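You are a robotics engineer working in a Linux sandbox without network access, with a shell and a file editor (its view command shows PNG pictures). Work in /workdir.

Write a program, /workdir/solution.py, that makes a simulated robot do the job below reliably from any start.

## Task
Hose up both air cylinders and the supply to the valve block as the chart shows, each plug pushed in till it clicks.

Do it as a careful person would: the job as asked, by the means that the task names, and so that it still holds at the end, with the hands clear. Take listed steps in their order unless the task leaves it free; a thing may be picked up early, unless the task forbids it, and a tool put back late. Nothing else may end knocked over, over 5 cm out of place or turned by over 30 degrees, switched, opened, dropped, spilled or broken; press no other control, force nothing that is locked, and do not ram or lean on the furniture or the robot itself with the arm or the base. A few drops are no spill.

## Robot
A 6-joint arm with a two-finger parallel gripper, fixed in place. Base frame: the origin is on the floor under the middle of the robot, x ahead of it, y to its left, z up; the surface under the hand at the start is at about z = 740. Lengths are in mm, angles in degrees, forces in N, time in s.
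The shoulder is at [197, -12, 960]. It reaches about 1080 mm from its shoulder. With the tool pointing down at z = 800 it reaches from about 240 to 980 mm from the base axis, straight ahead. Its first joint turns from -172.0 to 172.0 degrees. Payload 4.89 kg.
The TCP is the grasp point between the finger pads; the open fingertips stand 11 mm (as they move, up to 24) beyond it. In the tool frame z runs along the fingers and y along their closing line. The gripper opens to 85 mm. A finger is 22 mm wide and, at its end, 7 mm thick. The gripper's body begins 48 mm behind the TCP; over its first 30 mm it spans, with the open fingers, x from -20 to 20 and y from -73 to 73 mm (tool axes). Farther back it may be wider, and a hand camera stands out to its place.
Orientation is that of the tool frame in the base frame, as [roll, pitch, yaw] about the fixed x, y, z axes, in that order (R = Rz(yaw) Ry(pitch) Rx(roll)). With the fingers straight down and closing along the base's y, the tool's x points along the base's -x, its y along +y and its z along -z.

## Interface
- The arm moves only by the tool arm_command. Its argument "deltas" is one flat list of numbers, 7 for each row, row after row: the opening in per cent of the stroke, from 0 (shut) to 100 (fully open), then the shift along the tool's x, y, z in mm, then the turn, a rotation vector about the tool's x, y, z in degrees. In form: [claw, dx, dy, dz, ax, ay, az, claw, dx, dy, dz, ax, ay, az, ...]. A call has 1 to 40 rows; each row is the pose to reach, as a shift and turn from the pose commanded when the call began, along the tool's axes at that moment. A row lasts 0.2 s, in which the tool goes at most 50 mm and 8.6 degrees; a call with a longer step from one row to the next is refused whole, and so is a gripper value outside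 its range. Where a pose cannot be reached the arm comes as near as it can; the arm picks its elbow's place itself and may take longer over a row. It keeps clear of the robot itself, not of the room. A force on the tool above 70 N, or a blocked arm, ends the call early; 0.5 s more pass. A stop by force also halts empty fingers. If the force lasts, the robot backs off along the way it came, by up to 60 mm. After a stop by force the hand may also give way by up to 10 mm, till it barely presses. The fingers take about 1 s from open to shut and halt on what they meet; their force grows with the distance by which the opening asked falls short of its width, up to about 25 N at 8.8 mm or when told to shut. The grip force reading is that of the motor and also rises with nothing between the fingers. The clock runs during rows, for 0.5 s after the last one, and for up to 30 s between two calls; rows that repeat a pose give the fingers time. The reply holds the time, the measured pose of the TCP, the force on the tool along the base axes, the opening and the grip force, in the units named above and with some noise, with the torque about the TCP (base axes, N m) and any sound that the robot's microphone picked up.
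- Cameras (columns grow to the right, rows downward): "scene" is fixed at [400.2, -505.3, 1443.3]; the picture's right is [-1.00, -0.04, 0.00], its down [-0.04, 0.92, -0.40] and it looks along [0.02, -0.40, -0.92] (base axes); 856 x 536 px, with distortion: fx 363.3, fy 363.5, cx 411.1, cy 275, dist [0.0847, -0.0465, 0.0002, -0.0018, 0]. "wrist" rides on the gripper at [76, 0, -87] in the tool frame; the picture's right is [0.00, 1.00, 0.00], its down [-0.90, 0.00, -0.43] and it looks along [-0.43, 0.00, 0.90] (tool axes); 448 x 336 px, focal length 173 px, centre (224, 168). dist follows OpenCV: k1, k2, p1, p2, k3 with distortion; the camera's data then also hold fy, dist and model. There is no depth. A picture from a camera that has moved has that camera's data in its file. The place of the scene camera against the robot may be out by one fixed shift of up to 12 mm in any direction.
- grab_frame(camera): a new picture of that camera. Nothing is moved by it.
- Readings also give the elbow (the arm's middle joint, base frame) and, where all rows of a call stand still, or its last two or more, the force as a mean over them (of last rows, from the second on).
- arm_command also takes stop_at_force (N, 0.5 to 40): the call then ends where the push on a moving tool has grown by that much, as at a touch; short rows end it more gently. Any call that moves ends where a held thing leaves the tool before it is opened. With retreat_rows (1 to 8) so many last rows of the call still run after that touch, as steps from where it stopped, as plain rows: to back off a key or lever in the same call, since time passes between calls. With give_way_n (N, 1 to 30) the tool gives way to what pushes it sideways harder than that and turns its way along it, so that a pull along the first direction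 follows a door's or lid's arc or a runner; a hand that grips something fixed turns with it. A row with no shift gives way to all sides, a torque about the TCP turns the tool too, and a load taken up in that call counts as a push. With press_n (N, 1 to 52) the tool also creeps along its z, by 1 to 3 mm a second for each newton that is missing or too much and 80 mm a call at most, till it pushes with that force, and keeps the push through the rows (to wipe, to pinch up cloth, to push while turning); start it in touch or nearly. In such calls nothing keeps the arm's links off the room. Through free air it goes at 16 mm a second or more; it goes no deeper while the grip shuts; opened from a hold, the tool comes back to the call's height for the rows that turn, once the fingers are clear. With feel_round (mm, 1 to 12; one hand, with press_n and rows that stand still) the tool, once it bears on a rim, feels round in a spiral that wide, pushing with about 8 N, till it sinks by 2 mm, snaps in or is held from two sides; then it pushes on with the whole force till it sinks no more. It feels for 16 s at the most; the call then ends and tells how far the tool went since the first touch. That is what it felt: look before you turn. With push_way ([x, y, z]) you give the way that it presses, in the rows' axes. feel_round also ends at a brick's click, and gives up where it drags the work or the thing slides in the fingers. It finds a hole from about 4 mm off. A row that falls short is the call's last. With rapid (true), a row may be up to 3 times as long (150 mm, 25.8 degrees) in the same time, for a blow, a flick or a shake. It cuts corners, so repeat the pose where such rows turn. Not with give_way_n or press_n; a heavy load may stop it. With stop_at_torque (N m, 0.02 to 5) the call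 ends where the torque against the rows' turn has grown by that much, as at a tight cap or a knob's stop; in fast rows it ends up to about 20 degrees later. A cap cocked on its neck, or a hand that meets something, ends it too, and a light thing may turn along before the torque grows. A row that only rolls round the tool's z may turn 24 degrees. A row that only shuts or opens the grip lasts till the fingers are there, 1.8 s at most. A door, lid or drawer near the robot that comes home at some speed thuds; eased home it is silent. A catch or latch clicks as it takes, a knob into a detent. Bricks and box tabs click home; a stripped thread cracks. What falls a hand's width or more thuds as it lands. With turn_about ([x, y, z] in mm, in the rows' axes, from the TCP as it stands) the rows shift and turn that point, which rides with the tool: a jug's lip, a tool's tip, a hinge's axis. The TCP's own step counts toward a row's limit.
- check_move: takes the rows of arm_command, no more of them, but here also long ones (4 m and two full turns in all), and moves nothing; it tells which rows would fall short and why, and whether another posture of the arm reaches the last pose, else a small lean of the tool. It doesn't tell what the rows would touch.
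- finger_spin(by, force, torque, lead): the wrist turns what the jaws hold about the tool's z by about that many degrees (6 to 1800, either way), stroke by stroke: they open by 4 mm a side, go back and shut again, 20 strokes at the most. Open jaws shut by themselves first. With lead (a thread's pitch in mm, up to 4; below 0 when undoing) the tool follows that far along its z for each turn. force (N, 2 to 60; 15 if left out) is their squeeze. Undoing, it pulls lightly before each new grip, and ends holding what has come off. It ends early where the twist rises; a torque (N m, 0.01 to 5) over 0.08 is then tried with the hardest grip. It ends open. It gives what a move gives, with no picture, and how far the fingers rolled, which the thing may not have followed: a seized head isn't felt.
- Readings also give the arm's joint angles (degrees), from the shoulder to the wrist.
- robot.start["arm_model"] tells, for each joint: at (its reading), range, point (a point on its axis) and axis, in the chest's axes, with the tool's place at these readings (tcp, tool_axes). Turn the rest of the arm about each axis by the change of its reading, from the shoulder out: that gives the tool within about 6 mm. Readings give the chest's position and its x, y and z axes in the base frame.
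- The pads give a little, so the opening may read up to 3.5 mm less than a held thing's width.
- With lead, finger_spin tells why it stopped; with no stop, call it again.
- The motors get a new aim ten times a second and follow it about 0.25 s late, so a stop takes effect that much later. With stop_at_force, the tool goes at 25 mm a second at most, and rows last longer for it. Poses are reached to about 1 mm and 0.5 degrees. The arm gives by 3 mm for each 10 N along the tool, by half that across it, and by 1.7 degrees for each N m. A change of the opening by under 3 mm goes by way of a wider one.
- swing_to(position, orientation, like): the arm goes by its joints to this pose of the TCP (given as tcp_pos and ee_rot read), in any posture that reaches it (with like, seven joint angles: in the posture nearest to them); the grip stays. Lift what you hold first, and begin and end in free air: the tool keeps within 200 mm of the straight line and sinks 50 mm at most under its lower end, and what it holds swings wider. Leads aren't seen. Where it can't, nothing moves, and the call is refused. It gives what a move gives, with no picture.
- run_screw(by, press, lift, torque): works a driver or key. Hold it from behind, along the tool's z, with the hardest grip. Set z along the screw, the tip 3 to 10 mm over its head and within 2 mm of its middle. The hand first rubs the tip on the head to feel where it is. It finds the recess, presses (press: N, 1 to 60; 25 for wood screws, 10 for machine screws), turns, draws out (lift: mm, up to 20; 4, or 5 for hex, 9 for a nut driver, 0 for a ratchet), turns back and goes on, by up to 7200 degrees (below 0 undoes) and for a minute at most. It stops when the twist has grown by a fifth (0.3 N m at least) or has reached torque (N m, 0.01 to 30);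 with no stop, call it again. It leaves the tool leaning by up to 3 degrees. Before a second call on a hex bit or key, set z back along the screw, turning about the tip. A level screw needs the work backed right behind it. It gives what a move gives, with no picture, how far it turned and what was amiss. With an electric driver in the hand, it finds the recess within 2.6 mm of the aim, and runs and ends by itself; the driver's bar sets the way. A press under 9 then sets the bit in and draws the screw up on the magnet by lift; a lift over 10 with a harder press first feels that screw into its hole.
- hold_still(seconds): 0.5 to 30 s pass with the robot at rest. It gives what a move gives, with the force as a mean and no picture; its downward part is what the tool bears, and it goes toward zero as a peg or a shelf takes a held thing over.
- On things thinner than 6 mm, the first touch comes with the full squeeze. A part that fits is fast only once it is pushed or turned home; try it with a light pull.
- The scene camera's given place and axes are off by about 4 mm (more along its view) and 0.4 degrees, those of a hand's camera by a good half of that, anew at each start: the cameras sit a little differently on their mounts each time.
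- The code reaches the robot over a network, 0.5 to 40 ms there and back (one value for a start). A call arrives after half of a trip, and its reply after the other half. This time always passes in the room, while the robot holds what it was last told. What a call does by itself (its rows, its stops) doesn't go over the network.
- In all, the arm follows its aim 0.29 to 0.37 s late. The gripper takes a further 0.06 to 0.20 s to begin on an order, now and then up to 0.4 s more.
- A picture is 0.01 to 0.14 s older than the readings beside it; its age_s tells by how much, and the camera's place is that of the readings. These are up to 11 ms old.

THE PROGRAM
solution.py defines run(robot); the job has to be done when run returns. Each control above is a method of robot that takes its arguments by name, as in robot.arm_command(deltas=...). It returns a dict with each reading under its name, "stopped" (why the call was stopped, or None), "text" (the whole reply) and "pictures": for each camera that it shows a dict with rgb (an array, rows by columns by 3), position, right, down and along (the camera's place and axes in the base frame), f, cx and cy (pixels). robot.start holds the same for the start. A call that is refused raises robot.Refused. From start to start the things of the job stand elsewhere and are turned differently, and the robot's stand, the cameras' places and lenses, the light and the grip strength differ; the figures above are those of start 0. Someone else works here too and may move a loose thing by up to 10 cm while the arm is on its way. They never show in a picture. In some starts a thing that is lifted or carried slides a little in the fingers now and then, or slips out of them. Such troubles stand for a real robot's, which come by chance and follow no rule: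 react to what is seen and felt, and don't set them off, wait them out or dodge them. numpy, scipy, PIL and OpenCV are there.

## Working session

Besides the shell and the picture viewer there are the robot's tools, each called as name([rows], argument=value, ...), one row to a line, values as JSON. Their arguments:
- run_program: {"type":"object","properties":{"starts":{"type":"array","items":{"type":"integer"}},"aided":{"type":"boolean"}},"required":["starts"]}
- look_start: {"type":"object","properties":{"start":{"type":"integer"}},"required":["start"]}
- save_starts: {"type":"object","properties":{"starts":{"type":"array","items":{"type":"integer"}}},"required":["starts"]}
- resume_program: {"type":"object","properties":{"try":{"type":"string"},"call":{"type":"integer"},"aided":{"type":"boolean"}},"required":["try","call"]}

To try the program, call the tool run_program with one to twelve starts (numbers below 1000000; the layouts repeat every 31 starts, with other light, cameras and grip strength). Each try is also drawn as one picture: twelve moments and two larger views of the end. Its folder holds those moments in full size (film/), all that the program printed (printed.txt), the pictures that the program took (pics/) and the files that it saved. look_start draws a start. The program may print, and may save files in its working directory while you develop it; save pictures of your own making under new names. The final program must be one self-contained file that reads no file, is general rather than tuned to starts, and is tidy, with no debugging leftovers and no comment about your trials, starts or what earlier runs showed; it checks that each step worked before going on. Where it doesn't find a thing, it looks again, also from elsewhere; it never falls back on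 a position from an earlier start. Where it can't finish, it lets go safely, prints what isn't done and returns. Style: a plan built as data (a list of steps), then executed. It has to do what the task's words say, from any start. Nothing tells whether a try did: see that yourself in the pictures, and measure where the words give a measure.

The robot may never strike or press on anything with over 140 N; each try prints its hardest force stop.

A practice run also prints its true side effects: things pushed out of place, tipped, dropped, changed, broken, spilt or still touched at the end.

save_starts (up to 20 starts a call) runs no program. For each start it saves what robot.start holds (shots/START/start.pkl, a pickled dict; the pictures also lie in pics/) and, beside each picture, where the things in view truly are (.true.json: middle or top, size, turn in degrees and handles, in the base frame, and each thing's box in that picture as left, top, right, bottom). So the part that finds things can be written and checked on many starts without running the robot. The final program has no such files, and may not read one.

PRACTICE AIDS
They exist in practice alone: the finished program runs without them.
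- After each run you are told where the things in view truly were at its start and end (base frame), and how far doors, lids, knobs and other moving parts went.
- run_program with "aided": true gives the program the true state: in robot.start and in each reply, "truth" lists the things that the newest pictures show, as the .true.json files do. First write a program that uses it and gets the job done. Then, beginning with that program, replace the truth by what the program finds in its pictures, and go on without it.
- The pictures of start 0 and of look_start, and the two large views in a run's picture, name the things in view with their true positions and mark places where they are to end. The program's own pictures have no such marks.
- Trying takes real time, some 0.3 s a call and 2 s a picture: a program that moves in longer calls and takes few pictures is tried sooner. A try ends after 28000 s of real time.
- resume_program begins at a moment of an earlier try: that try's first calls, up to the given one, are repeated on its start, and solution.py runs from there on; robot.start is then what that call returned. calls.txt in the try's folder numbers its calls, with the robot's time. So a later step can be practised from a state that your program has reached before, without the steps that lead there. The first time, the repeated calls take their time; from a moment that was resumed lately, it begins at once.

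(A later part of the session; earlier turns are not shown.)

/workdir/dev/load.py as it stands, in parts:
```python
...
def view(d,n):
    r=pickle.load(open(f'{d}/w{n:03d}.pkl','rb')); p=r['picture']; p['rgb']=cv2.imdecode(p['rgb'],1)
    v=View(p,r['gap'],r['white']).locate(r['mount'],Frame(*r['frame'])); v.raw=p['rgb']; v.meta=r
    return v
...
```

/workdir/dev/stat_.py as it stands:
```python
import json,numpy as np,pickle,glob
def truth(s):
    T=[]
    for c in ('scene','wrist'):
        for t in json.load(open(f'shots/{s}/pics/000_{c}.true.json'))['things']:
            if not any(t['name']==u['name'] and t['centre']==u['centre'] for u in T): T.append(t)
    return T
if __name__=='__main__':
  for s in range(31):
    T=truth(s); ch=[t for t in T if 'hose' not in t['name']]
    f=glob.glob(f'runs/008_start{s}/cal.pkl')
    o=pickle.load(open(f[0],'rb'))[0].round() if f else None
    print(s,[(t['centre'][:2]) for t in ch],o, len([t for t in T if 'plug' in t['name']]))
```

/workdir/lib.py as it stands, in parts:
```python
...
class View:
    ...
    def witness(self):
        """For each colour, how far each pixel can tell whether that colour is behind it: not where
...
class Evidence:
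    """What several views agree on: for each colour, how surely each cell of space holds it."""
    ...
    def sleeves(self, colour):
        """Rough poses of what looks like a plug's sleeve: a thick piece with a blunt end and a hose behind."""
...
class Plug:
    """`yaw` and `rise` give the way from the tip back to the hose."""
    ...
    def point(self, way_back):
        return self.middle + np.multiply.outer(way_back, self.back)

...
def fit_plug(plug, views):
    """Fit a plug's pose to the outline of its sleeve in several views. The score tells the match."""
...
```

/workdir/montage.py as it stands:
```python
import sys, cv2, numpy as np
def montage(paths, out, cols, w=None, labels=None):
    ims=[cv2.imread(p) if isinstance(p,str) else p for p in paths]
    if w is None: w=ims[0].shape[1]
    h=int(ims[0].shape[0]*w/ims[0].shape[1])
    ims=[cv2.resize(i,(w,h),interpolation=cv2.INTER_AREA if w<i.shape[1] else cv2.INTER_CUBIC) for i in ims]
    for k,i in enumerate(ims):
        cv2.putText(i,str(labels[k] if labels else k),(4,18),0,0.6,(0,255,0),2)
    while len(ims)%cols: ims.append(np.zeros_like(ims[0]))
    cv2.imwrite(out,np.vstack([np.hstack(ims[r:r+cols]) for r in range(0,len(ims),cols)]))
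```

```bash
cd /workdir && cat src/c_hoses.py; ls runs; cat runs/017_start128/log.txt | cut -c1-200 | tail -50
```

```text
# ------------------------------------------------------------------ plugs and hoses

class Evidence:
    """What several views agree on: for each colour, how surely each cell of space holds it."""
    LOW, HIGH, CELL = np.array([-560.0, -130.0, 3.5]), np.array([620.0, 360.0, 100.0]), np.array([2.0, 2.0, 4.0])

    def __init__(self, views):
        self.views = views
        x, y, z = (np.arange(*span, dtype=np.float32) for span in zip(self.LOW, self.HIGH, self.CELL))
        shape = (len(z), len(x), len(y), len(COLOURS))
        total, weight = np.zeros(shape, np.float32), np.zeros(shape, np.float32)
        for view in views:
            trust = np.dstack([view.trust[colour] for colour in COLOURS])
            belief = trust * np.log(np.dstack([view.tint[colour] for colour in COLOURS]) + 0.2)
            dx, dy, dz = (np.float32(span - at) for span, at in zip((x[:, None], y, z), view.place))
            lens = np.array([[view.focal, 0, view.centre[0]], [0, view.focal, view.centre[1]], [0, 0, 1]]) @ view.axes.T
            flat = [np.float32(row[0] * dx + row[1] * dy) for row in lens]
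            for k, drop in enumerate(dz):
                depth = np.maximum(flat[2] + np.float32(lens[2, 2] * drop), 1)
                column, row = ((flat[i] + np.float32(lens[i, 2] * drop)) / depth for i in (0, 1))
                distance = np.sqrt(dx ** 2 + dy ** 2 + drop ** 2)
                open_view = distance < cv2.remap(view.rail_depth, column, row, cv2.INTER_NEAREST)
                share = (open_view * np.minimum(300 / distance, 1.2) ** 3)[..., None]
                total[k] += share * cv2.remap(belief, column, row, cv2.INTER_LINEAR)
                weight[k] += share * cv2.remap(trust, column, row, cv2.INTER_LINEAR)
        doubt = 0.1
        sure = np.exp((total + doubt * np.log(0.6)) / (weight + doubt)) - 0.2
        self.sure = {colour: sure[..., i].transpose(1, 2, 0) for i, colour in enumerate(COLOURS)}

    def at(self, colour, points):
        cells = (np.asarray(points) - self.LOW) / self.CELL
        cells[..., 2] = np.maximum(cells[..., 2], 0)
        return ndimage.map_coordinates(self.sure[colour], np.moveaxis(cells, -1, 0), order=1)

    def sleeves(self, colour):
        """Rough poses of what looks like a plug's sleeve: a thick piece with a blunt end and a hose behind."""
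        sure = self.sure[colour]
        thick = ndimage.uniform_filter(sure[:, :, 1:7], (6, 6, 1))
        tops = np.argwhere((thick == ndimage.maximum_filter(thick, (3, 3, 1))) & (thick > 0.6))
        if not len(tops):
            return []
        places = self.LOW + (tops + (-0.5, -0.5, 1)) * self.CELL
        yaws, rises, slides = (v.ravel() for v in np.meshgrid(np.arange(0, 360, 10.0), (-20, 0, 20, 40), (-6, -3, 0, 3, 6)))
        back, side = bearing(yaws, rises), bearing(yaws + 90)

        def mean(spots):
            along, across = np.array(spots, float).T[:, :, None, None]
            offsets = (along + slides[:, None]) * back + across * side
            return self.at(colour, places[:, None, None] + offsets).mean(1)

        flanks = [mean([(along, 5 * sign) for along in (-7, -2, 3, 7)]) for sign in (-1, 1)]
        ahead = mean([(-14, -3), (-14, 3), (-15, 0), (-20, 0)])
        behind = mean([(12, 0), (18, 0), (24, 0)])
        neck = np.minimum(*[mean([(22, 7 * sign), (0, 12 * sign)]) for sign in (-1, 1)])
        scores = np.minimum(*flanks) * (1 - ahead) * behind * (1 - neck) - 0.002 * np.abs(rises) - 0.004 * places[:, 2:]
        found = []
        for i in np.argsort(-scores.max(1)):
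            k = scores[i].argmax()
            plug = Plug(colour, places[i] + (slides[k] - 8) * back[k], yaws[k], rises[k], scores[i, k])
            if plug.score > 0.12 and not any(plug.is_like(other, 14.0) for other in found):
                found.append(plug)
        return found[:8]


@dataclass(eq=False)
class Plug:
    """`yaw` and `rise` give the way from the tip back to the hose."""
    colour: str
    middle: np.ndarray
    yaw: float
    rise: float = 0.0
    score: float = 1.0
    port: str = None

    SLEEVE = ((-1.0, PLUG_RADIUS), (18.0, PLUG_RADIUS), (26.0, 4.2))      # (way back, radius)
    NUT = ((-9.0, 8.0), (-1.0, 8.0))

    @classmethod
    def seated(cls, colour, port):
        return cls(colour, PORTS[port] + SEATED * OUT, 90.0, port=port)

    @property
    def back(self):
        return bearing(self.yaw, self.rise)

    @property
    def is_proud(self):
        """Whether a plug in a port stands out further than the latch allows."""
        return self.middle @ OUT > SEATED + 1.8

    def point(self, way_back):
        return self.middle + np.multiply.outer(way_back, self.back)

    def is_like(self, other, within):
        return np.linalg.norm(self.point(8) - other.point(8)) < within and self.back @ other.back > 0.5

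    def outline(self, view, part):
        circle = bearing(self.yaw + 90, np.arange(0, 360, 30)) @ turn(bearing(self.yaw + 90), -self.rise).T
        rings = [self.point(way) + radius * circle for way, radius in part]
        return cv2.convexHull(np.float32(view.project(np.concatenate(rings))))[:, 0].astype(float)

    def outside(self, view, part, pixels):
        """How many pixels each of these lies outside the picture of a part; below 0 inside."""
        corners = self.outline(view, part)
        normals = unit(np.roll(corners, -1, 0) - corners) @ [[0, -1], [1, 0]]
        return (pixels @ normals.T - (corners * normals).sum(1)).max(1)


def fit_plug(plug, views):
    """Fit a plug's pose to the outline of its sleeve in several views. The score tells the match."""
    def posed(state):
        return Plug(plug.colour, state[:3], state[3], state[4])

    def patch(view, guess):
        scale = view.focal / np.linalg.norm(guess.middle - view.place)
        corners = guess.outline(view, Plug.SLEEVE + Plug.NUT)
        low, high = np.int32(corners.min(0) - 4 * scale), np.int32(corners.max(0) + 4 * scale + 2)
        pixels = np.mgrid[low[0]:high[0], low[1]:high[1]].reshape(2, -1).T.astype(float)
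        near = guess.outside(view, ((-8.0, PLUG_RADIUS), (20.0, PLUG_RADIUS)), pixels) < 3 * scale
        near &= guess.outside(view, ((27.0, 6.0), (40.0, 8.0)), pixels) > 0
        in_open = sample(view.rail_depth, pixels) > view.focal / scale - 12
        trust = sample(view.trust[plug.colour], pixels) * near * in_open
        return view, pixels[trust > 0.3], trust[trust > 0.3], sample(view.tint[plug.colour], pixels[trust > 0.3])

    def cover(guess, view, part, pixels, swell):
        return 0.5 - 0.5 * np.tanh((guess.outside(view, part, pixels) - swell) / 1.1)

    def misfits(state):
        guess, parts = posed(state), []
        for view, pixels, trust, tint in patches:
            model = cover(guess, view, Plug.SLEEVE, pixels, state[5])
            if (view.place - guess.point(-1.0)) @ guess.back < 0:
                model *= 1 - cover(guess, view, Plug.NUT, pixels, -state[5])
            parts.append(trust * (state[6] * model - tint))
        return np.concatenate(parts + [[0.2 * (state[2] - PLUG_RADIUS), 0.03 * state[4], state[5]]])

    state = np.r_[plug.middle, plug.yaw, plug.rise, 0.0, 1.0]
    views = sorted((view for view in views if view.sees(plug.point(8.0))),
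                   key=lambda view: np.linalg.norm(view.place - plug.middle))[:5]
    for _ in range(2):
        patches = [found for found in (patch(view, posed(state)) for view in views) if len(found[1]) > 20]
        if len(patches) < 2:
            return Plug(plug.colour, plug.middle, plug.yaw, plug.rise, 0.0)
        fit = least_squares(lambda step: misfits(state + step), np.zeros(7), x_scale=(1, 1, 1, 3, 3, 0.3, 0.1),
                            loss="soft_l1", f_scale=0.25, max_nfev=10, ftol=1e-3,
                            jac=lambda step: slopes(misfits, state + step, (0.1, 0.1, 0.1, 0.3, 0.3, 0.05, 0.02)))
        state = state + fit.x
    fitted = posed(state)
    seen = np.concatenate([trust * (tint - tint.mean()) for _, _, trust, tint in patches])
    fitted.score = float(1 - (fit.fun[:-3] ** 2).sum() / (seen @ seen + 1e-6))
    return fitted


def sleeve_edge(view, plug):
    """How far behind its supposed place a plug lies, by the front edge of its sleeve, and how clear that edge is."""
    ways = np.arange(-18, 30, 0.25)
    side = unit(np.cross(view.place - plug.middle, plug.back))
    crest = plug.point(ways) + (PLUG_RADIUS - 0.2) * np.cross(plug.back, side)
    tint = np.mean([sample(view.tint[plug.colour], view.project(crest + way * side)) for way in (-2, 0, 2)], 0)
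    total = np.r_[0, np.cumsum(tint)]
    at = np.arange(16, len(ways) - 56)
    clarity = (total[at + 16] - 2 * total[at] + total[at - 16]) / 16 * (total[at + 56] - total[at]) / 56
    return ways[at[clarity.argmax()]] - Plug.SLEEVE[0][0], clarity.max()


def plug_in_port(views, colour, port):
    """The plug of this colour that stands in a port, as far out as it is seen to be; or None."""
    plug = Plug.seated(colour, port)
    views = sorted((view for view in views if view.sees(plug.middle)), key=lambda view: np.linalg.norm(view.place - plug.middle))
    pixels = [view.project(plug.point([12.0, 16, 20, 24])) for view in views]
    trust = np.array([sample(view.trust[colour], at) for view, at in zip(views, pixels)])
    tint = np.array([sample(view.tint[colour], at) for view, at in zip(views, pixels)])
    shifts = [shift for shift, clarity in (sleeve_edge(view, plug) for view in views[:4]) if clarity > 0.3 and shift > -5]
    if len(shifts) < 2 or (trust * tint).sum() < 0.6 * trust.sum():
        return None
    plug.middle = plug.point(np.median(shifts))
    return plug


def slopes(function, state, steps):
    here = function(state)
    return np.column_stack([(function(state + shift) - here) / shift.sum() for shift in np.diag(steps)])


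@dataclass(eq=False)
class Hose:
    """`path` leads from the first plug to the second, which is None if it wasn't seen."""
    ends: tuple
    path: np.ndarray
    cost: float

    STEP = 5.0

    def path_from(self, plug):
        return self.path if plug is self.ends[0] else self.path[::-1]

    def other(self, plug):
        return self.ends[plug is self.ends[0]]

    @property
    def overhangs(self):
        return self.path[-1] @ UP < 0

    def with_guessed_end(self):
        """This hose with a second plug where its path ends. From the table's edge on, it is taken to hang down."""
        path = self.path.copy()
        for edge in np.flatnonzero(path[:, 1] > TABLE_EDGE - 5)[:1]:
            path[edge:] = path[edge] * (1, 1, 0) - np.outer(self.STEP * np.arange(1, len(path) - edge + 1), UP)
        back = unit(path[-2] - path[-1])
        guess = Plug(self.ends[0].colour, path[-1] - PLUG_HALF * back, heading(back), score=0.0)
        return Hose((self.ends[0], guess), path, self.cost)


def trace(evidence, start, goals):
    """Follow a hose from a plug for its known length, keeping every likely way open.
    Returns the best way to each of the goals that it can reach, and the best way with no goal."""
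    length = HOSE_LENGTH[start.colour]
    bends = np.array(list(itertools.product((0, -4, 4, -10, 10, -22, 22), (0, -9, 9))), float)
    places, angles, costs = start.point([PLUG_HALF]), np.array([[start.yaw, start.rise]]), np.zeros(1)
    history, hoses = [(places, None)], {}

    def note(goal, index, cost):
        if goal not in hoses or cost < hoses[goal].cost:
            path = []
            for points, parents in history[::-1]:
                path.append(points[index])
                index = None if parents is None else parents[index]
            hoses[goal] = Hose((start, goal), np.array(path[::-1]), cost)

    for gone in np.arange(1, (length + 25) / Hose.STEP) * Hose.STEP:
        parents = np.repeat(np.arange(len(places)), len(bends))
        bend = np.tile(bends, (len(places), 1))
        angles = angles[parents] + bend
        places = places[parents] + Hose.STEP * bearing(*angles.T)
        grounded = places[:, 2] < HOSE_RADIUS
        places[grounded, 2], angles[grounded, 1] = HOSE_RADIUS, 0.0
        costs = (costs[parents] + np.maximum(0.85 - evidence.at(start.colour, places), 0)
                 + 0.0006 * (bend ** 2).sum(1) + 0.001 * places[:, 2])
        order = np.argsort(costs)
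        order = order[costs[order] < costs.min() + 8]
        cells = np.floor(np.c_[places[order] / (3, 3, 6), angles[order] / (12, 20)]) @ 200.0 ** np.arange(5)
        keep = order[np.sort(np.unique(cells, return_index=True)[1])][:500]
        places, angles, costs = places[keep], angles[keep], costs[keep]
        history.append((places, parents[keep]))
        if gone == length:
            note(None, 0, costs[0] + 12.0)
        for goal in goals if gone > length - 30 else ():
            gaps = np.linalg.norm(places - goal.point(PLUG_HALF), axis=1)
            totals = (costs + (gaps / 5) ** 2 + 4 * (1 + bearing(*angles.T) @ goal.back)
                      + ((gone - length) / 8) ** 2)
            note(goal, totals.argmin(), totals.min())
    return list(hoses.values())


def find_hoses(evidence, colour, seated):
    """The likeliest layout of all hoses of a colour, given the plugs already seated for each of them.
    Also returns the free plugs, and by how much the next best pairing of the plugs is worse."""
    plugs = []
    for plug in sorted((fit_plug(rough, evidence.views) for rough in evidence.sleeves(colour)), key=lambda p: -p.score):
        taken = plugs + [end for ends in seated for end in ends]
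        if plug.score > 0.45 and not any(plug.is_like(other, 14.0) for other in taken):
            plugs.append(plug)
    loose = [hose for plug in plugs for hose in trace(evidence, plug, [p for p in plugs if p is not plug])] \
        if not all(seated) else []
    choices = []
    for ends in seated:
        if len(ends) == 2:
            choices.append(trace(evidence, ends[0], ends[1:]))
        else:
            choices.append(trace(evidence, ends[0], plugs) if ends else loose + [None])

    layouts = []
    for layout in itertools.product(*choices):
        hoses = [hose for hose in layout if hose]
        ends = [end for hose in hoses for end in hose.ends if end]
        if len(set(ends)) == len(ends):
            shared = sum((cKDTree(a.path).query(b.path)[0] < 3.5).sum() for a, b in itertools.combinations(hoses, 2))
            cost = (sum(hose.cost for hose in hoses) + 60.0 * layout.count(None) + 0.4 * shared
                    + sum(10 * (1 - end.score) for end in ends))
            layouts.append((cost, {frozenset(hose.ends) for hose in hoses}, layout))
    layouts.sort(key=lambda layout: layout[0])
    cost, pairs, layout = layouts[0]
    margin = next((other[0] - cost for other in layouts if other[1] != pairs), FAR)
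    return layout, plugs, margin
002_start1
004_start10
005_start10
006_start0
006_start1
006_start11
006_start13
006_start2
006_start3
006_start4
006_start5
006_start6
006_start7
006_start8
006_start9
007_start10
008_start0
008_start1
008_start15
008_start18
008_start19
008_start23
008_start25
008_start3
008_start30
009_start10
010_start0
010_start10
010_start15
010_start19
010_start23
010_start3
011_start10
011_start19
011_start2
011_start5
012_start124
012_start125
012_start127
012_start128
012_start130
012_start131
012_start134
012_start135
013_start128
014_start128
015_start128
016_start128
017_start128
    #19 t800 Pose[345.8 280.7 134.6][95.9  0.1  0.3] F [-0.2  0.   0.2] gap 18.5   
> take Grip(Pose[345.9 281.1  24.7][96.  0.  0.] gap 18 cost 0 shove 0) 6.5 [call 19]
    #20 t802 Pose[346.5 281.6  42.7][95.9 -0.2 -0.1] F [ 0.5 -1.5  0. ] gap 18.5   
    #21 t803 Pose[345.4 281.   41.6][95.9 -0.1 -0.1] F [ 0.   0.1 -0.7] gap 18.5   
    #22 t804 Pose[346.8 280.8  25.3][96.4 -0.2 -0.1] F [ 0.6 -0.1 -0.5] gap 18.5   {'stop_at_force': 6}
    #23 t805 Pose[345.5 281.1  24.7][95.8  0.5  0.1] F [-0.5 -0.2  0.5] gap 18.5   
    #24 t806 Pose[345.5 281.1  24.7][95.8  0.6  0.1] F [0.3 0.1 0. ] gap 4.9   
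< take Pose[345.5 281.1  24.7][95.8  0.5  0.1] 
    #25 t813 Pose[221.5 219.6  39.7][119.8  -0.4  -0.2] F [-0.6 -0.1  0.7] gap 4.9   {'stop_at_force': 7}
    #26 t815 Pose[219.9 220.6  26.4][119.8   0.   -0.2] F [ 0.6 -0.5  0.4] gap 4.9   {'stop_at_force': 4}
    #27 t816 Pose[219.9 220.8  26.5][119.9   0.    0.3] F [0.2 0.2 0.3] gap 30.0   
    #28 t818 Pose[181.2 226.5  25.9][125.3   0.4  -0.4] F [ 0.5 -1.   1.1] gap 30.0   {'stop_at_force': 12}
    #30 t821 Pose[141.6 226.9  25.9][131.4   0.    0.1] F [ 2.1 -0.6 -0.5] gap 30.0   {'stop_at_force': 12}
    #31 t823 Pose[100.3 225.7  25.6][135.3  -0.3  -0.2] F [ 1.6 -1.4  0.2] gap 30.0   {'stop_at_force': 12}
    #33 t826 Pose[ 61.3 228.1  26.2][138.8   0.2   0.2] F [ 1.5 -1.5 -0.5] gap 30.0   {'stop_at_force': 12}
    #34 t828 Pose[ 20.9 226.4  25.4][141.3  -0.   -0.1] F [ 1.5 -0.9  0.2] gap 30.0   {'stop_at_force': 12}
    #36 t830 Pose[-18.9 227.   25.8][144.   -0.3   0.1] F [ 2.7 -0.5 -0.7] gap 30.0   {'stop_at_force': 12}
    #37 t833 Pose[-59.8 228.   25.9][145.5   0.   -0. ] F [ 0.4 -0.   0.5] gap 30.0   {'stop_at_force': 12}
    #39 t835 Pose[-98.8 226.4  24.9][147.3   0.2  -0.2] F [ 1.9 -0.4  0.3] gap 30.0   {'stop_at_force': 12}
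    #41 t837 Pose[-99.1 226.7 126.1][147.4   0.2  -0.1] F [-0.2  0.1 -0.1] gap 30.0   
> survey [call 41]
< survey None pics 15-23
    [('r', 50.3, False)] {'b': 11.6, 'y': 11.4, 'r': 10000.0} 11 10.0 10.1 9.6 8.5 10.1 9.4 9.4 9.4 9.2
= pick_second_end Pick(Plug(red [ 328.   304.5 -325. ] y0 r0.0 s0.00) valve P None lane None)
= plan_shift Shift(Grip(Pose[331.4 278.3  31.5][96.  0.  0.] gap 18 cost 0 shove 0) w6 to Pose[220.4 220.   25.7][163.1   0.    0. ] run Pose[-99.  226.8  25.7][180.   0.   0.])
    #60 t862 Pose[333.4 278.1 141.1][95.9  0.4 -0.1] F [ 0.   0.1 -0.2] gap 18.6   
> take Grip(Pose[331.4 278.3  31.5][96.  0.  0.] gap 18 cost 0 shove 0) 6.5 [call 60]
    #61 t864 Pose[330.8 278.5  49.7][95.9 -0.2  0.1] F [0.2 0.3 0.2] gap 18.6   
    #62 t865 Pose[330.6 278.5  48.4][95.9 -0.2  0.1] F [-0.2  0.5  0.5] gap 18.6   
    #63 t867 Pose[330.5 278.8  31.9][95.9 -0.2  0.1] F [-0.2  0.3 -0.5] gap 18.6   {'stop_at_force': 6}
    #64 t867 Pose[331.8 278.7  31.8][96.4  0.3 -0.1] F [ 0.3 -0.2 -0.1] gap 18.6   
    #65 t869 Pose[331.8 278.8  31.8][96.4  0.3 -0.1] F [-0.3  0.1 -0.2] gap 5.1   
< take Pose[331.8 278.7  31.8][96.4  0.3 -0.1] 
    #66 t875 Pose[220.3 219.3  39.1][144.5  -0.1  -0.4] F [-0.7  0.4  0.7] gap 5.1   {'stop_at_force': 7}
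    #67 t876 Pose[220.9 220.1  27.7][145.    0.1   0.3] F [0.  0.  2.1] gap 5.1   {'stop_at_force': 4}
    #68 t878 Pose[220.6 220.2  26.8][145.    0.1   0.3] F [ 0.2 -0.1  1. ] gap 30.4   
    #69 t880 Pose[181.8 226.2  26.2][150.4   0.4  -0.1] F [ 2.8 -0.5 -0.7] gap 30.1   {'stop_at_force': 12}
    #71 t882 Pose[140.6 225.9  26.1][156.3  -0.2  -0.2] F [ 2.2 -0.7  0.7] gap 30.1   {'stop_at_force': 12}
    #72 t885 Pose[100.6 227.9  24.9][160.3  -0.1   0.1] F [ 1.  -0.9 -0.4] gap 30.4   {'stop_at_force': 12}
    #74 t887 Pose[ 60.6 226.4  26.2][163.6   0.1  -0. ] F [1.4 0.2 0.4] gap 30.4   {'stop_at_force': 12}
    #75 t889 Pose[ 21.6 227.   25.3][166.6  -0.2   0.4] F [ 2.  -0.3  0.1] gap 30.4   {'stop_at_force': 12}
    #77 t892 Pose[-19.4 226.   26.7][168.8   0.2  -0.4] F [ 0.8 -1.  -0.9] gap 30.4   {'stop_at_force': 12}
    #78 t894 Pose[-59.6 227.3  25. ][170.7   0.1  -0. ] F [-0.  -0.4 -0.2] gap 30.4   {'stop_at_force': 12}
    #80 t896 Pose[-97.9 226.1  26.5][172.1  -0.3  -0.1] F [ 3.3 -1.2  0.4] gap 30.0   {'stop_at_force': 12}
    #82 t898 Pose[-97.2 226.5 124.5][172.1  -0.3   0. ] F [-0.3  0.3  0.3] gap 30.4   
> survey [call 82]
< survey None pics 29-37
    [('y', 11.4, True)] {'b': 11.9, 'y': 11.4, 'r': 11.4} 11 10.0 10.2 9.6 8.6 10.1 9.6 9.4 9.4 9.4
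= pick_second_end Pick(Plug(red [-167.9  225.7    8.3] y-5 r-2.3 s0.98) valve P Grip(Pose[-156.   224.5   24.7][-5.4  0.   0. ] gap 27 cost 0 shove 0) lane None)
    #101 t925 Pose[ -1.4 190.7 299.2][90.3  0.4 -0.4] F [-0.6  0.4  0.1] gap 85.0   
```

```bash
cd /workdir && cat dev/pv.py; python3 dev/pv.py runs/017_start128 5 360 10 11 12 13 14 24 25 26 27 28; ls v
```

```text
from load import *
d=sys.argv[1]; N=list(map(int,sys.argv[4:]))
montage([big(view(d,n),2) for n in N],'v/b.png',int(sys.argv[2]),int(sys.argv[3]),N)
a.png
b.png
sc0.png
sc12.png
sc24.png
wr.png
```

View /workdir/v/b.png

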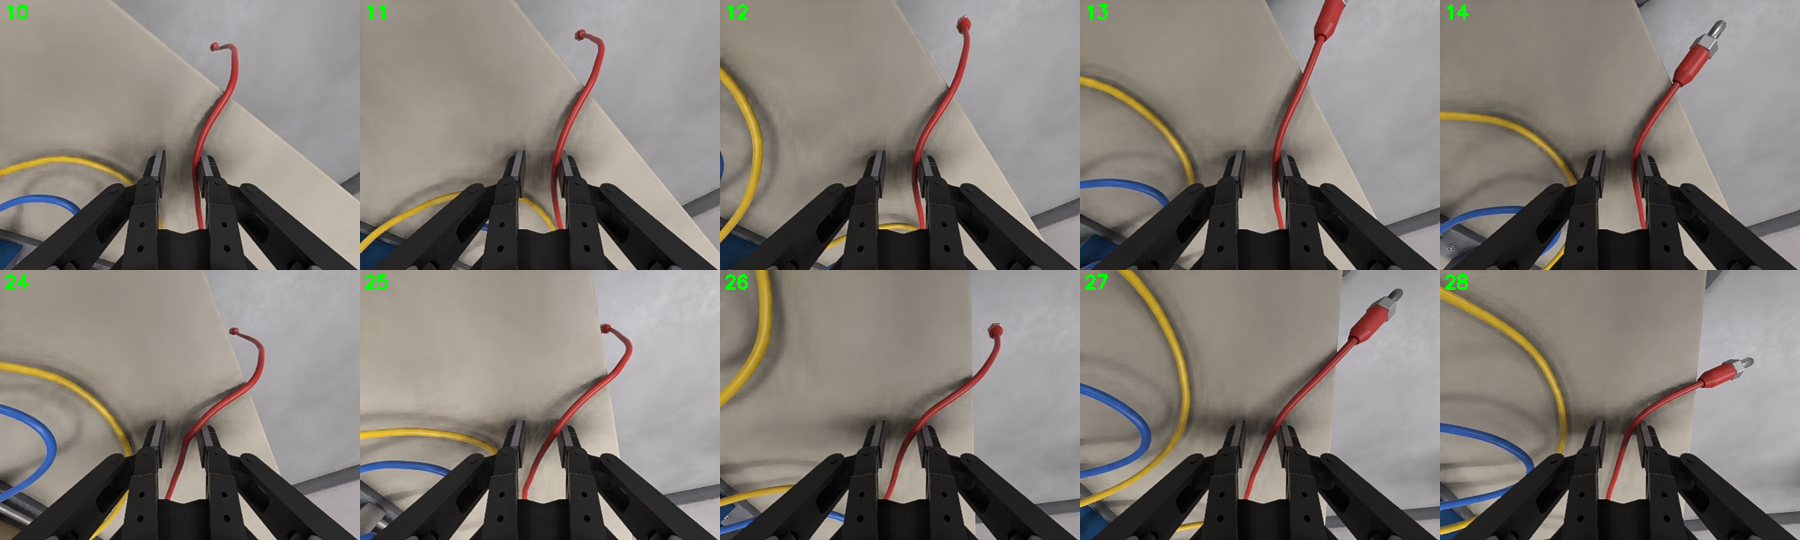

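```bash
cd /workdir && grep -v '^    #' runs/016_start128/log.txt | cut -c1-220; ls runs/016_start128/pics | head -80 | tr '\n' ' '; cat dev/sv.py
```

```text
> survey [call 0]
< survey None pics 1-9
    [('r', 9.7, True)] {'b': 11.4, 'y': 11.7, 'r': 10.7} 10 9.9 10.1 9.1 8.9 10.0 9.1 9.4 9.5
> plug_in the red hose from valve P to supply P [call 18]
= pick_first_end Pick(Plug(red [-367.3  192.2    7.3] y356 r-1.4 s0.99) supply P Grip(Pose[-355.3  191.3   24.7][-4.5  0.   0. ] gap 27 cost 0 shove 0) lane 230)
> look_closely Plug(red [-367.3  192.2    7.3] y356 r-1.4 s0.99) Grip(Pose[-355.3  191.3   24.7][-4.5  0.   0. ] gap 27 cost 0 shove 0) [call 18]
< look_closely Plug(red [-367.1  192.2    7.5] y355 r0.0 s0.99) pics 10-12
> take Grip(Pose[-355.2  191.3   24.7][-4.5  0.   0. ] gap 27 cost 0 shove 0) 15.0 [call 24]
< take Pose[-355.   191.2   24.7][-4.2 -0.1  0. ] 
> draw_out_and_lay Pick(Plug(red [-367.3  192.2    7.3] y356 r-1.4 s0.99) supply P Grip(Pose[-355.2  191.3   24.7][-4.5  0.   0. ] gap 27 cost 0 shove 0) lane 230) Pose[348.5  23.1  59.8][ 90.   -0.1 -42. ] [call 28]
> check_hold [call 40]
< check_hold None pics 13-13
    hold [-11.9   0.   17.1]
> push_home supply P -42 [call 41]
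> press Pose[348.5  22.9  59.8][ 90.   -0.1 -42. ] [call 45]
< press True 
< plug_in None pics 10-13
> let_go [call 51]
> survey [call 53]
< survey None pics 14-22
    [] {'b': 11.7, 'y': 11.4, 'r': 9.8} 10 9.8 10.0 9.6 8.6 9.9 9.2 9.2 9.5 9.6
> plug_in the red hose from valve P to supply P [call 71]
= pick_second_end Pick(Plug(red [-141.4  266.3    8.2] y349 r-15.8 s0.85) valve P Grip(Pose[-130.   264.1   24.7][-10.8   0.    0. ] gap 27 cost 0 shove 0) lane None)
> look_closely Plug(red [-141.4  266.3    8.2] y349 r-15.8 s0.85) Grip(Pose[-130.   264.1   24.7][-10.8   0.    0. ] gap 27 cost 0 shove 0) [call 71]
! look_closely the plug is not where it was pics 23-25
! plug_in the plug is not where it was pics 23-25
> let_go [call 77]
> survey [call 78]
< survey None pics 26-34
    [] {'b': 11.7, 'y': 11.4, 'r': 10.0} 11 10.2 10.1 9.5 8.6 9.9 9.4 9.2 9.2 9.8
> plug_in the red hose from valve P to supply P [call 96]
= pick_second_end Pick(Plug(red [-136.   283.     8.2] y348 r3.2 s0.86) valve P Grip(Pose[-124.3  280.6   25.1][-11.9   0.    0. ] gap 27 cost 0 shove 0) lane None)
> look_closely Plug(red [-136.   283.     8.2] y348 r3.2 s0.86) Grip(Pose[-124.3  280.6   25.1][-11.9   0.    0. ] gap 27 cost 0 shove 0) [call 96]
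! look_closely the plug is not where it was pics 35-37
! plug_in the plug is not where it was pics 35-37
> let_go [call 102]
> survey [call 103]
< survey None pics 38-46
    [] {'b': 11.7, 'y': 11.6, 'r': 11.0} 10 10.0 10.2 9.5 8.5 10.2 9.5 9.4 9.8 10.0
> plug_in the red hose from valve P to supply P [call 121]
= pick_second_end Pick(Plug(red [-132.4  297.2    8.1] y343 r-3.3 s0.96) valve P Grip(Pose[-121.   293.6   24.7][-17.3   0.    0. ] gap 27 cost 0 shove 0) lane None)
> look_closely Plug(red [-132.4  297.2    8.1] y343 r-3.3 s0.96) Grip(Pose[-121.   293.6   24.7][-17.3   0.    0. ] gap 27 cost 0 shove 0) [call 121]
< look_closely Plug(red [-132.5  297.1    7.5] y342 r0.0 s0.98) pics 47-49
> take Grip(Pose[-121.1  293.4   24.7][-18.   0.   0.] gap 27 cost 0 shove 0) 15.0 [call 127]
< take Pose[-120.8  293.4   24.6][-18.    0.1   0.1] 
> bring_round Plug(red [360.  10.  47.] y90 r0.0 s1.00) Pose[ 0.  23.2 64.1][90.   0.1  0. ] [call 132]
> check_hold [call 135]
< check_hold None pics 50-50
    hold [-12.    0.   17.1]
> push_home valve P 0 [call 136]
> press Pose[ 0.  23.  64.1][90.   0.1  0. ] [call 142]
< press True 
< plug_in None pics 47-50
> let_go [call 148]
> survey [call 150]
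< survey None pics 51-59
    [] {'b': 11.3, 'y': 11.7, 'r': 11.7} 12 10.8 10.0 9.6 8.8 10.4 9.4 10.2 9.6 10.8 10.0
427_wrist.json 427_wrist.png 429_wrist.json 429_wrist.png 431_wrist.json 431_wrist.png 433_wrist.json 433_wrist.png 435_wrist.json 435_wrist.png 437_wrist.json 437_wrist.png 439_wrist.json 439_wrist.png 441_wrist.json 441_wrist.png 443_wrist.json 443_wrist.png 445_wrist.json 445_wrist.png 448_wrist.json 448_wrist.png 450_wrist.json 450_wrist.png 460_scene.json 460_scene.png 462_scene.json 462_scene.png 465_scene.json 465_scene.png 467_scene.json 467_scene.png 468_wrist.json 468_wrist.png 470_scene.json 470_scene.png 482_wrist.json 482_wrist.png 484_wrist.json 484_wrist.png 486_wrist.json 486_wrist.png 488_wrist.json 488_wrist.png 490_wrist.json 490_wrist.png 492_wrist.json 492_wrist.png 494_wrist.json 494_wrist.png 496_wrist.json 496_wrist.png 498_wrist.json 498_wrist.png 501_wrist.json 501_wrist.png 503_wrist.json 503_wrist.png 505_wrist.json 505_wrist.png 508_wrist.json 508_wrist.png 510_wrist.json 510_wrist.png 512_wrist.json 512_wrist.png 514_wrist.json 514_wrist.png 516_wrist.json 516_wrist.png 518_wrist.json 518_wrist.png 520_wrist.json 520_wrist.png 522_wrist.json 522_wrist.png 524_wrist.json 524_wrist.png 526_wrist.json 526_wrist.png from load import *
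# usage: sv.py runs/A[:lo-hi] runs/B ...
ims,labs=[],[]
for a in sys.argv[1:]:
    d,_,r=a.partition(':'); lo,hi=map(int,r.split('-')) if r else (0,999)
    for f in sorted(glob.glob(d+'/s[0-9]*.pkl')):
        if lo<=int(f[-7:-4])<=hi: ims.append(sketch(pickle.load(open(f,'rb')),0.4)); labs.append(d.split('start')[1]+':'+f[-7:-4])
montage(ims,'v/a.png',4,400,labs)
```

```bash
cd /workdir && cat dev/load.py dev/ed.py && cat > dev/t7.py <<'E'
from load import *
d='runs/016_start128'
for ns,p in (((23,24,25),Plug('red',np.array([-141.4,266.3,8.2]),349,-15.8)),((35,36,37),Plug('red',np.array([-136,283.,8.2]),348,3.2))):
    V=[view(d,n).witness() for n in ns]
    q=p
    for k in range(3):
        q=fit_plug(q,V); print(q.middle.round(1),round(q.yaw,1),round(q.rise,1),round(q.score,2),np.linalg.norm(q.point(8)-p.point(8)).round(1))
    import time; t=time.process_time()
    print([(s.middle.round(0),s.yaw,round(s.score,2)) for s in Evidence(V).sleeves('red')],time.process_time()-t)
E
python3 dev/t7.py; grep '^    #' runs/016_start128/log.txt | sed -n '22,40p' | cut -c1-120
```

```text
import sys,pickle,glob,json,time; sys.path.insert(0,'.'); sys.path.insert(0,'dev')
from lib import *
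from montage import montage
from stat_ import truth
np.set_printoptions(precision=1, suppress=True, linewidth=170)
def load(d,names):
    o,yaw,m,white=pickle.load(open(d+'/cal.pkl','rb')); V=[]
    if o[2]>770: o=o-[0,0,47]
    rail=Frame(o,yaw)
    for n in names:
        r=pickle.load(open(f'{d}/{n}.pkl','rb')); v=View(r['pictures']['wrist'],r['reading']['finger_gap'],white).locate(m,rail).witness(); v.raw=r['pictures']['wrist']['rgb']; v.reading=r['reading']; V.append(v)
    return rail,V
def big(v,k=3): return cv2.resize(np.ascontiguousarray(v.raw[...,::-1]),None,fx=k,fy=k,interpolation=cv2.INTER_CUBIC)
def line(im,v,pts,col,k=3,w=1):
    p=(v.project(pts)+0.5)*k-0.5
    cv2.polylines(im,[np.int32(np.clip(p,-1e4,1e4)*16)],False,col,w,cv2.LINE_AA,4)
def box(im,v,lo,hi,col=(0,255,0),k=3):
    C=np.array(list(itertools.product(*zip(lo,hi))))
    for i in range(8):
        for j in range(i):
            if (C[i]!=C[j]).sum()==1: line(im,v,C[[i,j]],col,k)
BGR={'red':(60,60,255),'yellow':(0,230,255),'blue':(255,130,40)}
def top(E,lo=0,hi=3):
    im=sum(np.clip(E.sure[c][:,:,lo:hi].max(2),0,1)[...,None]*np.array(BGR[c]) for c in COLOURS)
    return np.ascontiguousarray(np.uint8(np.clip(im,0,255)).transpose(1,0,2))
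SURVEY=['a0']+['v%d'%i for i in range(7)]
def px(p): return (np.asarray(p)[...,:2]-Evidence.LOW[:2])/2
def draw(E,layouts,k=2):
    im=cv2.resize(top(E,0,3)//2,None,fx=k,fy=k,interpolation=cv2.INTER_LINEAR)
    for c,(lay,plugs,m) in layouts.items():
        for i,h in enumerate(lay):
            if h: cv2.polylines(im,[np.int32((px(h.path)+.25)*k*16)],False,BGR[c] if i==0 else (255,255,255),1,cv2.LINE_AA,4)
        for p in plugs:
            cv2.arrowedLine(im,tuple(np.int32(px(p.point(25.))*k).tolist()),tuple(np.int32(px(p.point(-25.))*k).tolist()),(0,255,0),1,cv2.LINE_AA,0,0.2)
    return im
def view(d,n):
    r=pickle.load(open(f'{d}/w{n:03d}.pkl','rb')); p=r['picture']; p['rgb']=cv2.imdecode(p['rgb'],1)
    v=View(p,r['gap'],r['white']).locate(r['mount'],Frame(*r['frame'])); v.raw=p['rgb']; v.meta=r
    return v
def sketch(S,k=0.6):
    im=np.full((int(440*k),int(1000*k),3),70,np.uint8)
    f=lambda p:np.int32((np.asarray(p)[...,:2]+(480,110))*k*16)
    for lo,hi in FIXTURES: cv2.rectangle(im,tuple(f(lo).tolist()),tuple(f(hi).tolist()),(140,140,140),1,8,4)
    segs=[(a[2],c,a,b) for c,P in S['hoses'] for a,b in zip(P,P[1:])]
    for z,c,a,b in sorted(segs,key=lambda s:s[0]):
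        cv2.line(im,tuple(f(a).tolist()),tuple(f(b).tolist()),BGR[c],2 if z<14 else 4,cv2.LINE_AA,4)
    for c,m,y,r,s in S['plugs']:
        cv2.line(im,tuple(f(m).tolist()),tuple(f(m+22*bearing(y)).tolist()),BGR[c],int(13*k),cv2.LINE_AA,4)
        cv2.line(im,tuple(f(m-3*bearing(y)).tolist()),tuple(f(m-25*bearing(y)).tolist()),(255,255,255),int(7*k),cv2.LINE_AA,4)
    return im
class FakeRobot:
    def __init__(s,k=0): s.start=pickle.load(open(f'shots/{k}/start.pkl','rb'))
def replay(d,n):
    S=pickle.load(open(f'{d}/s{n:03d}.pkl','rb')); V=[view(d,k) for k in range(S['pics'][0],S['pics'][1]+1)]
    job=Job(FakeRobot()); job.arm.frame=Frame(*V[0].meta['frame']); job.mount=V[0].meta['mount']; job.white=V[0].meta['white']
    job.scene=Scene.seen_in([v.witness() for v in V])
    return job,job.scene,V
def fmt(x):
    if isinstance(x,Pose): return 'Pose%s%s'%(x.place,x.angles)
    if isinstance(x,Plug): return 'Plug(%s %s y%.0f r%.1f s%.2f)'%(x.colour,x.middle,x.yaw,x.rise,x.score)
    if isinstance(x,Grip): return 'Grip(%s gap %.0f cost %.0f shove %.0f)'%(fmt(x.pose),x.gap,x.cost,np.linalg.norm(x.shove))
    if isinstance(x,Pick): return 'Pick(%s %s %s lane %s)'%(fmt(x.plug),x.port,fmt(x.grip),x.lay and x.lay.lane)
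    if isinstance(x,Shift): return 'Shift(%s w%.0f to %s run %s)'%(fmt(x.grip),x.width,fmt(x.goal),x.run and fmt(x.run[-1]))
    if isinstance(x,Hose): return 'Hose(%.1f)'%x.cost
    if isinstance(x,(tuple,list)): return '('+', '.join(map(fmt,x))+')'
    if isinstance(x,np.ndarray) and x.ndim==2: return 'curve to %s'%x[-1,:2]
    if isinstance(x,float): return '%.1f'%x
    return str(x)
def sub(path, old, new, count=1):
    s=open(path).read(); assert old in s, (path, old[:60]); open(path,'w').write(s.replace(old,new,count))
def between(path, a, b, new):
    s=open(path).read(); i=s.index(a); j=s.index(b,i) if b else len(s); open(path,'w').write(s[:i]+new+s[j:])
[-137.3  275.5    9.5] 346.8 0.8 0.91 10.5
[-137.2  275.3    9.6] 347.5 0.4 0.9 10.5
[-137.2  275.3    9.6] 347.5 0.4 0.9 10.5
[(array([-141.,  275.,    8.]), np.float64(350.0), np.float64(0.75)), (array([-132.,  274.,   25.]), np.float64(350.0), np.float64(0.19))] 1.3255404689999999
[-133.5  296.8    6.3] 341.7 -2.2 0.92 13.4
[-133.5  296.7    6.3] 342.2 -2.0 0.92 13.4
[-133.5  296.7    6.3] 342.2 -2.0 0.92 13.4
[(array([-133.,  297.,    8.]), np.float64(340.0), np.float64(0.81))] 1.084619059
    #52 t778 Pose[348.1  21.8  59.3][ 89.9  -0.3 -41.9] F [-0.3  0.  -0.3] gap 26.4   
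    #53 t780 Pose[289.3  19.4 126.4][ 90.2   0.3 -42.2] F [ 0.1  0.4 -0.5] gap 26.4   
    #78 t811 Pose[-130.4  264.6  124.4][-10.7   0.2   0.1] F [0.1 0.1 0.1] gap 27.5   
    #103 t846 Pose[-123.8  280.6  125.5][-12.2   0.1  -0.3] F [-0.8 -0.4 -0.2] gap 27.5   
    #128 t882 Pose[-121.4  293.8   43.4][-18.    0.2   0.1] F [0.2 0.6 0.8] gap 27.1   
    #129 t882 Pose[-121.4  293.6   41.8][-18.   -0.2  -0.2] F [ 0.7  0.4 -0.2] gap 27.1   
    #130 t884 Pose[-121.   293.1   25.5][-18.    0.1   0.1] F [ 0.2 -0.1 -0.3] gap 27.1   {'stop_at_force': 6}
    #131 t885 Pose[-120.8  293.4   24.6][-18.    0.1   0.1] F [-0.  -0.1 -0.2] gap 27.1   
    #132 t886 Pose[-120.8  293.4   24.6][-18.    0.1   0.1] F [-0.2  0.1 -0. ] gap 14.7   
    #133 t895 Pose[-49.  196.9 109.1][35.9  0.1 -0.2] F [-0.1  0.  -0.3] gap 14.7   {'stop_at_force': 7}
    #134 t900 Pose[ -0.2 108.5 110.3][90.   0.2 -0.2] F [ 1.1 -0.4 -0.1] gap 14.7   {'stop_at_force': 7}
    #137 t903 Pose[-0.7 57.6 67. ][89.9  0.2 -0.2] F [ 0.5 -0.1 -0.3] gap 14.7   
    #139 t904 Pose[ 0.4 42.3 63.4][90.4 -0.2 -0. ] F [ 0.2 -0.9 -0.4] gap 14.7   
    #140 t905 Pose[ 0.4 42.4 64.5][89.9 -0.   0.5] F [-0.2  0.3 -1.1] gap 14.7   
    #141 t906 Pose[-0.1 43.2 64.6][89.9  0.2 -0.2] F [-0.1  0.  -1.1] gap 14.7   
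    #142 t909 Pose[-0.6 32.  62.8][89.9 -0.1 -0.2] F [ 0.2  3.6 -2.3] gap 14.7   
    #143 t910 Pose[-0.2 28.  63.1][89.8 -0.1 -0.1] F [-1.4  3.9 -1.8] gap 14.7   
    #144 t911 Pose[-0.1 25.9 63.1][89.8 -0.3 -0.1] F [-2.7  9.6  0.1] gap 14.7   
    #145 t913 Pose[-0.3 21.8 63.3][89.8 -0.3 -0. ] F [-3.   9.8 -0.3] gap 14.7  ['heard: snap'] 
```

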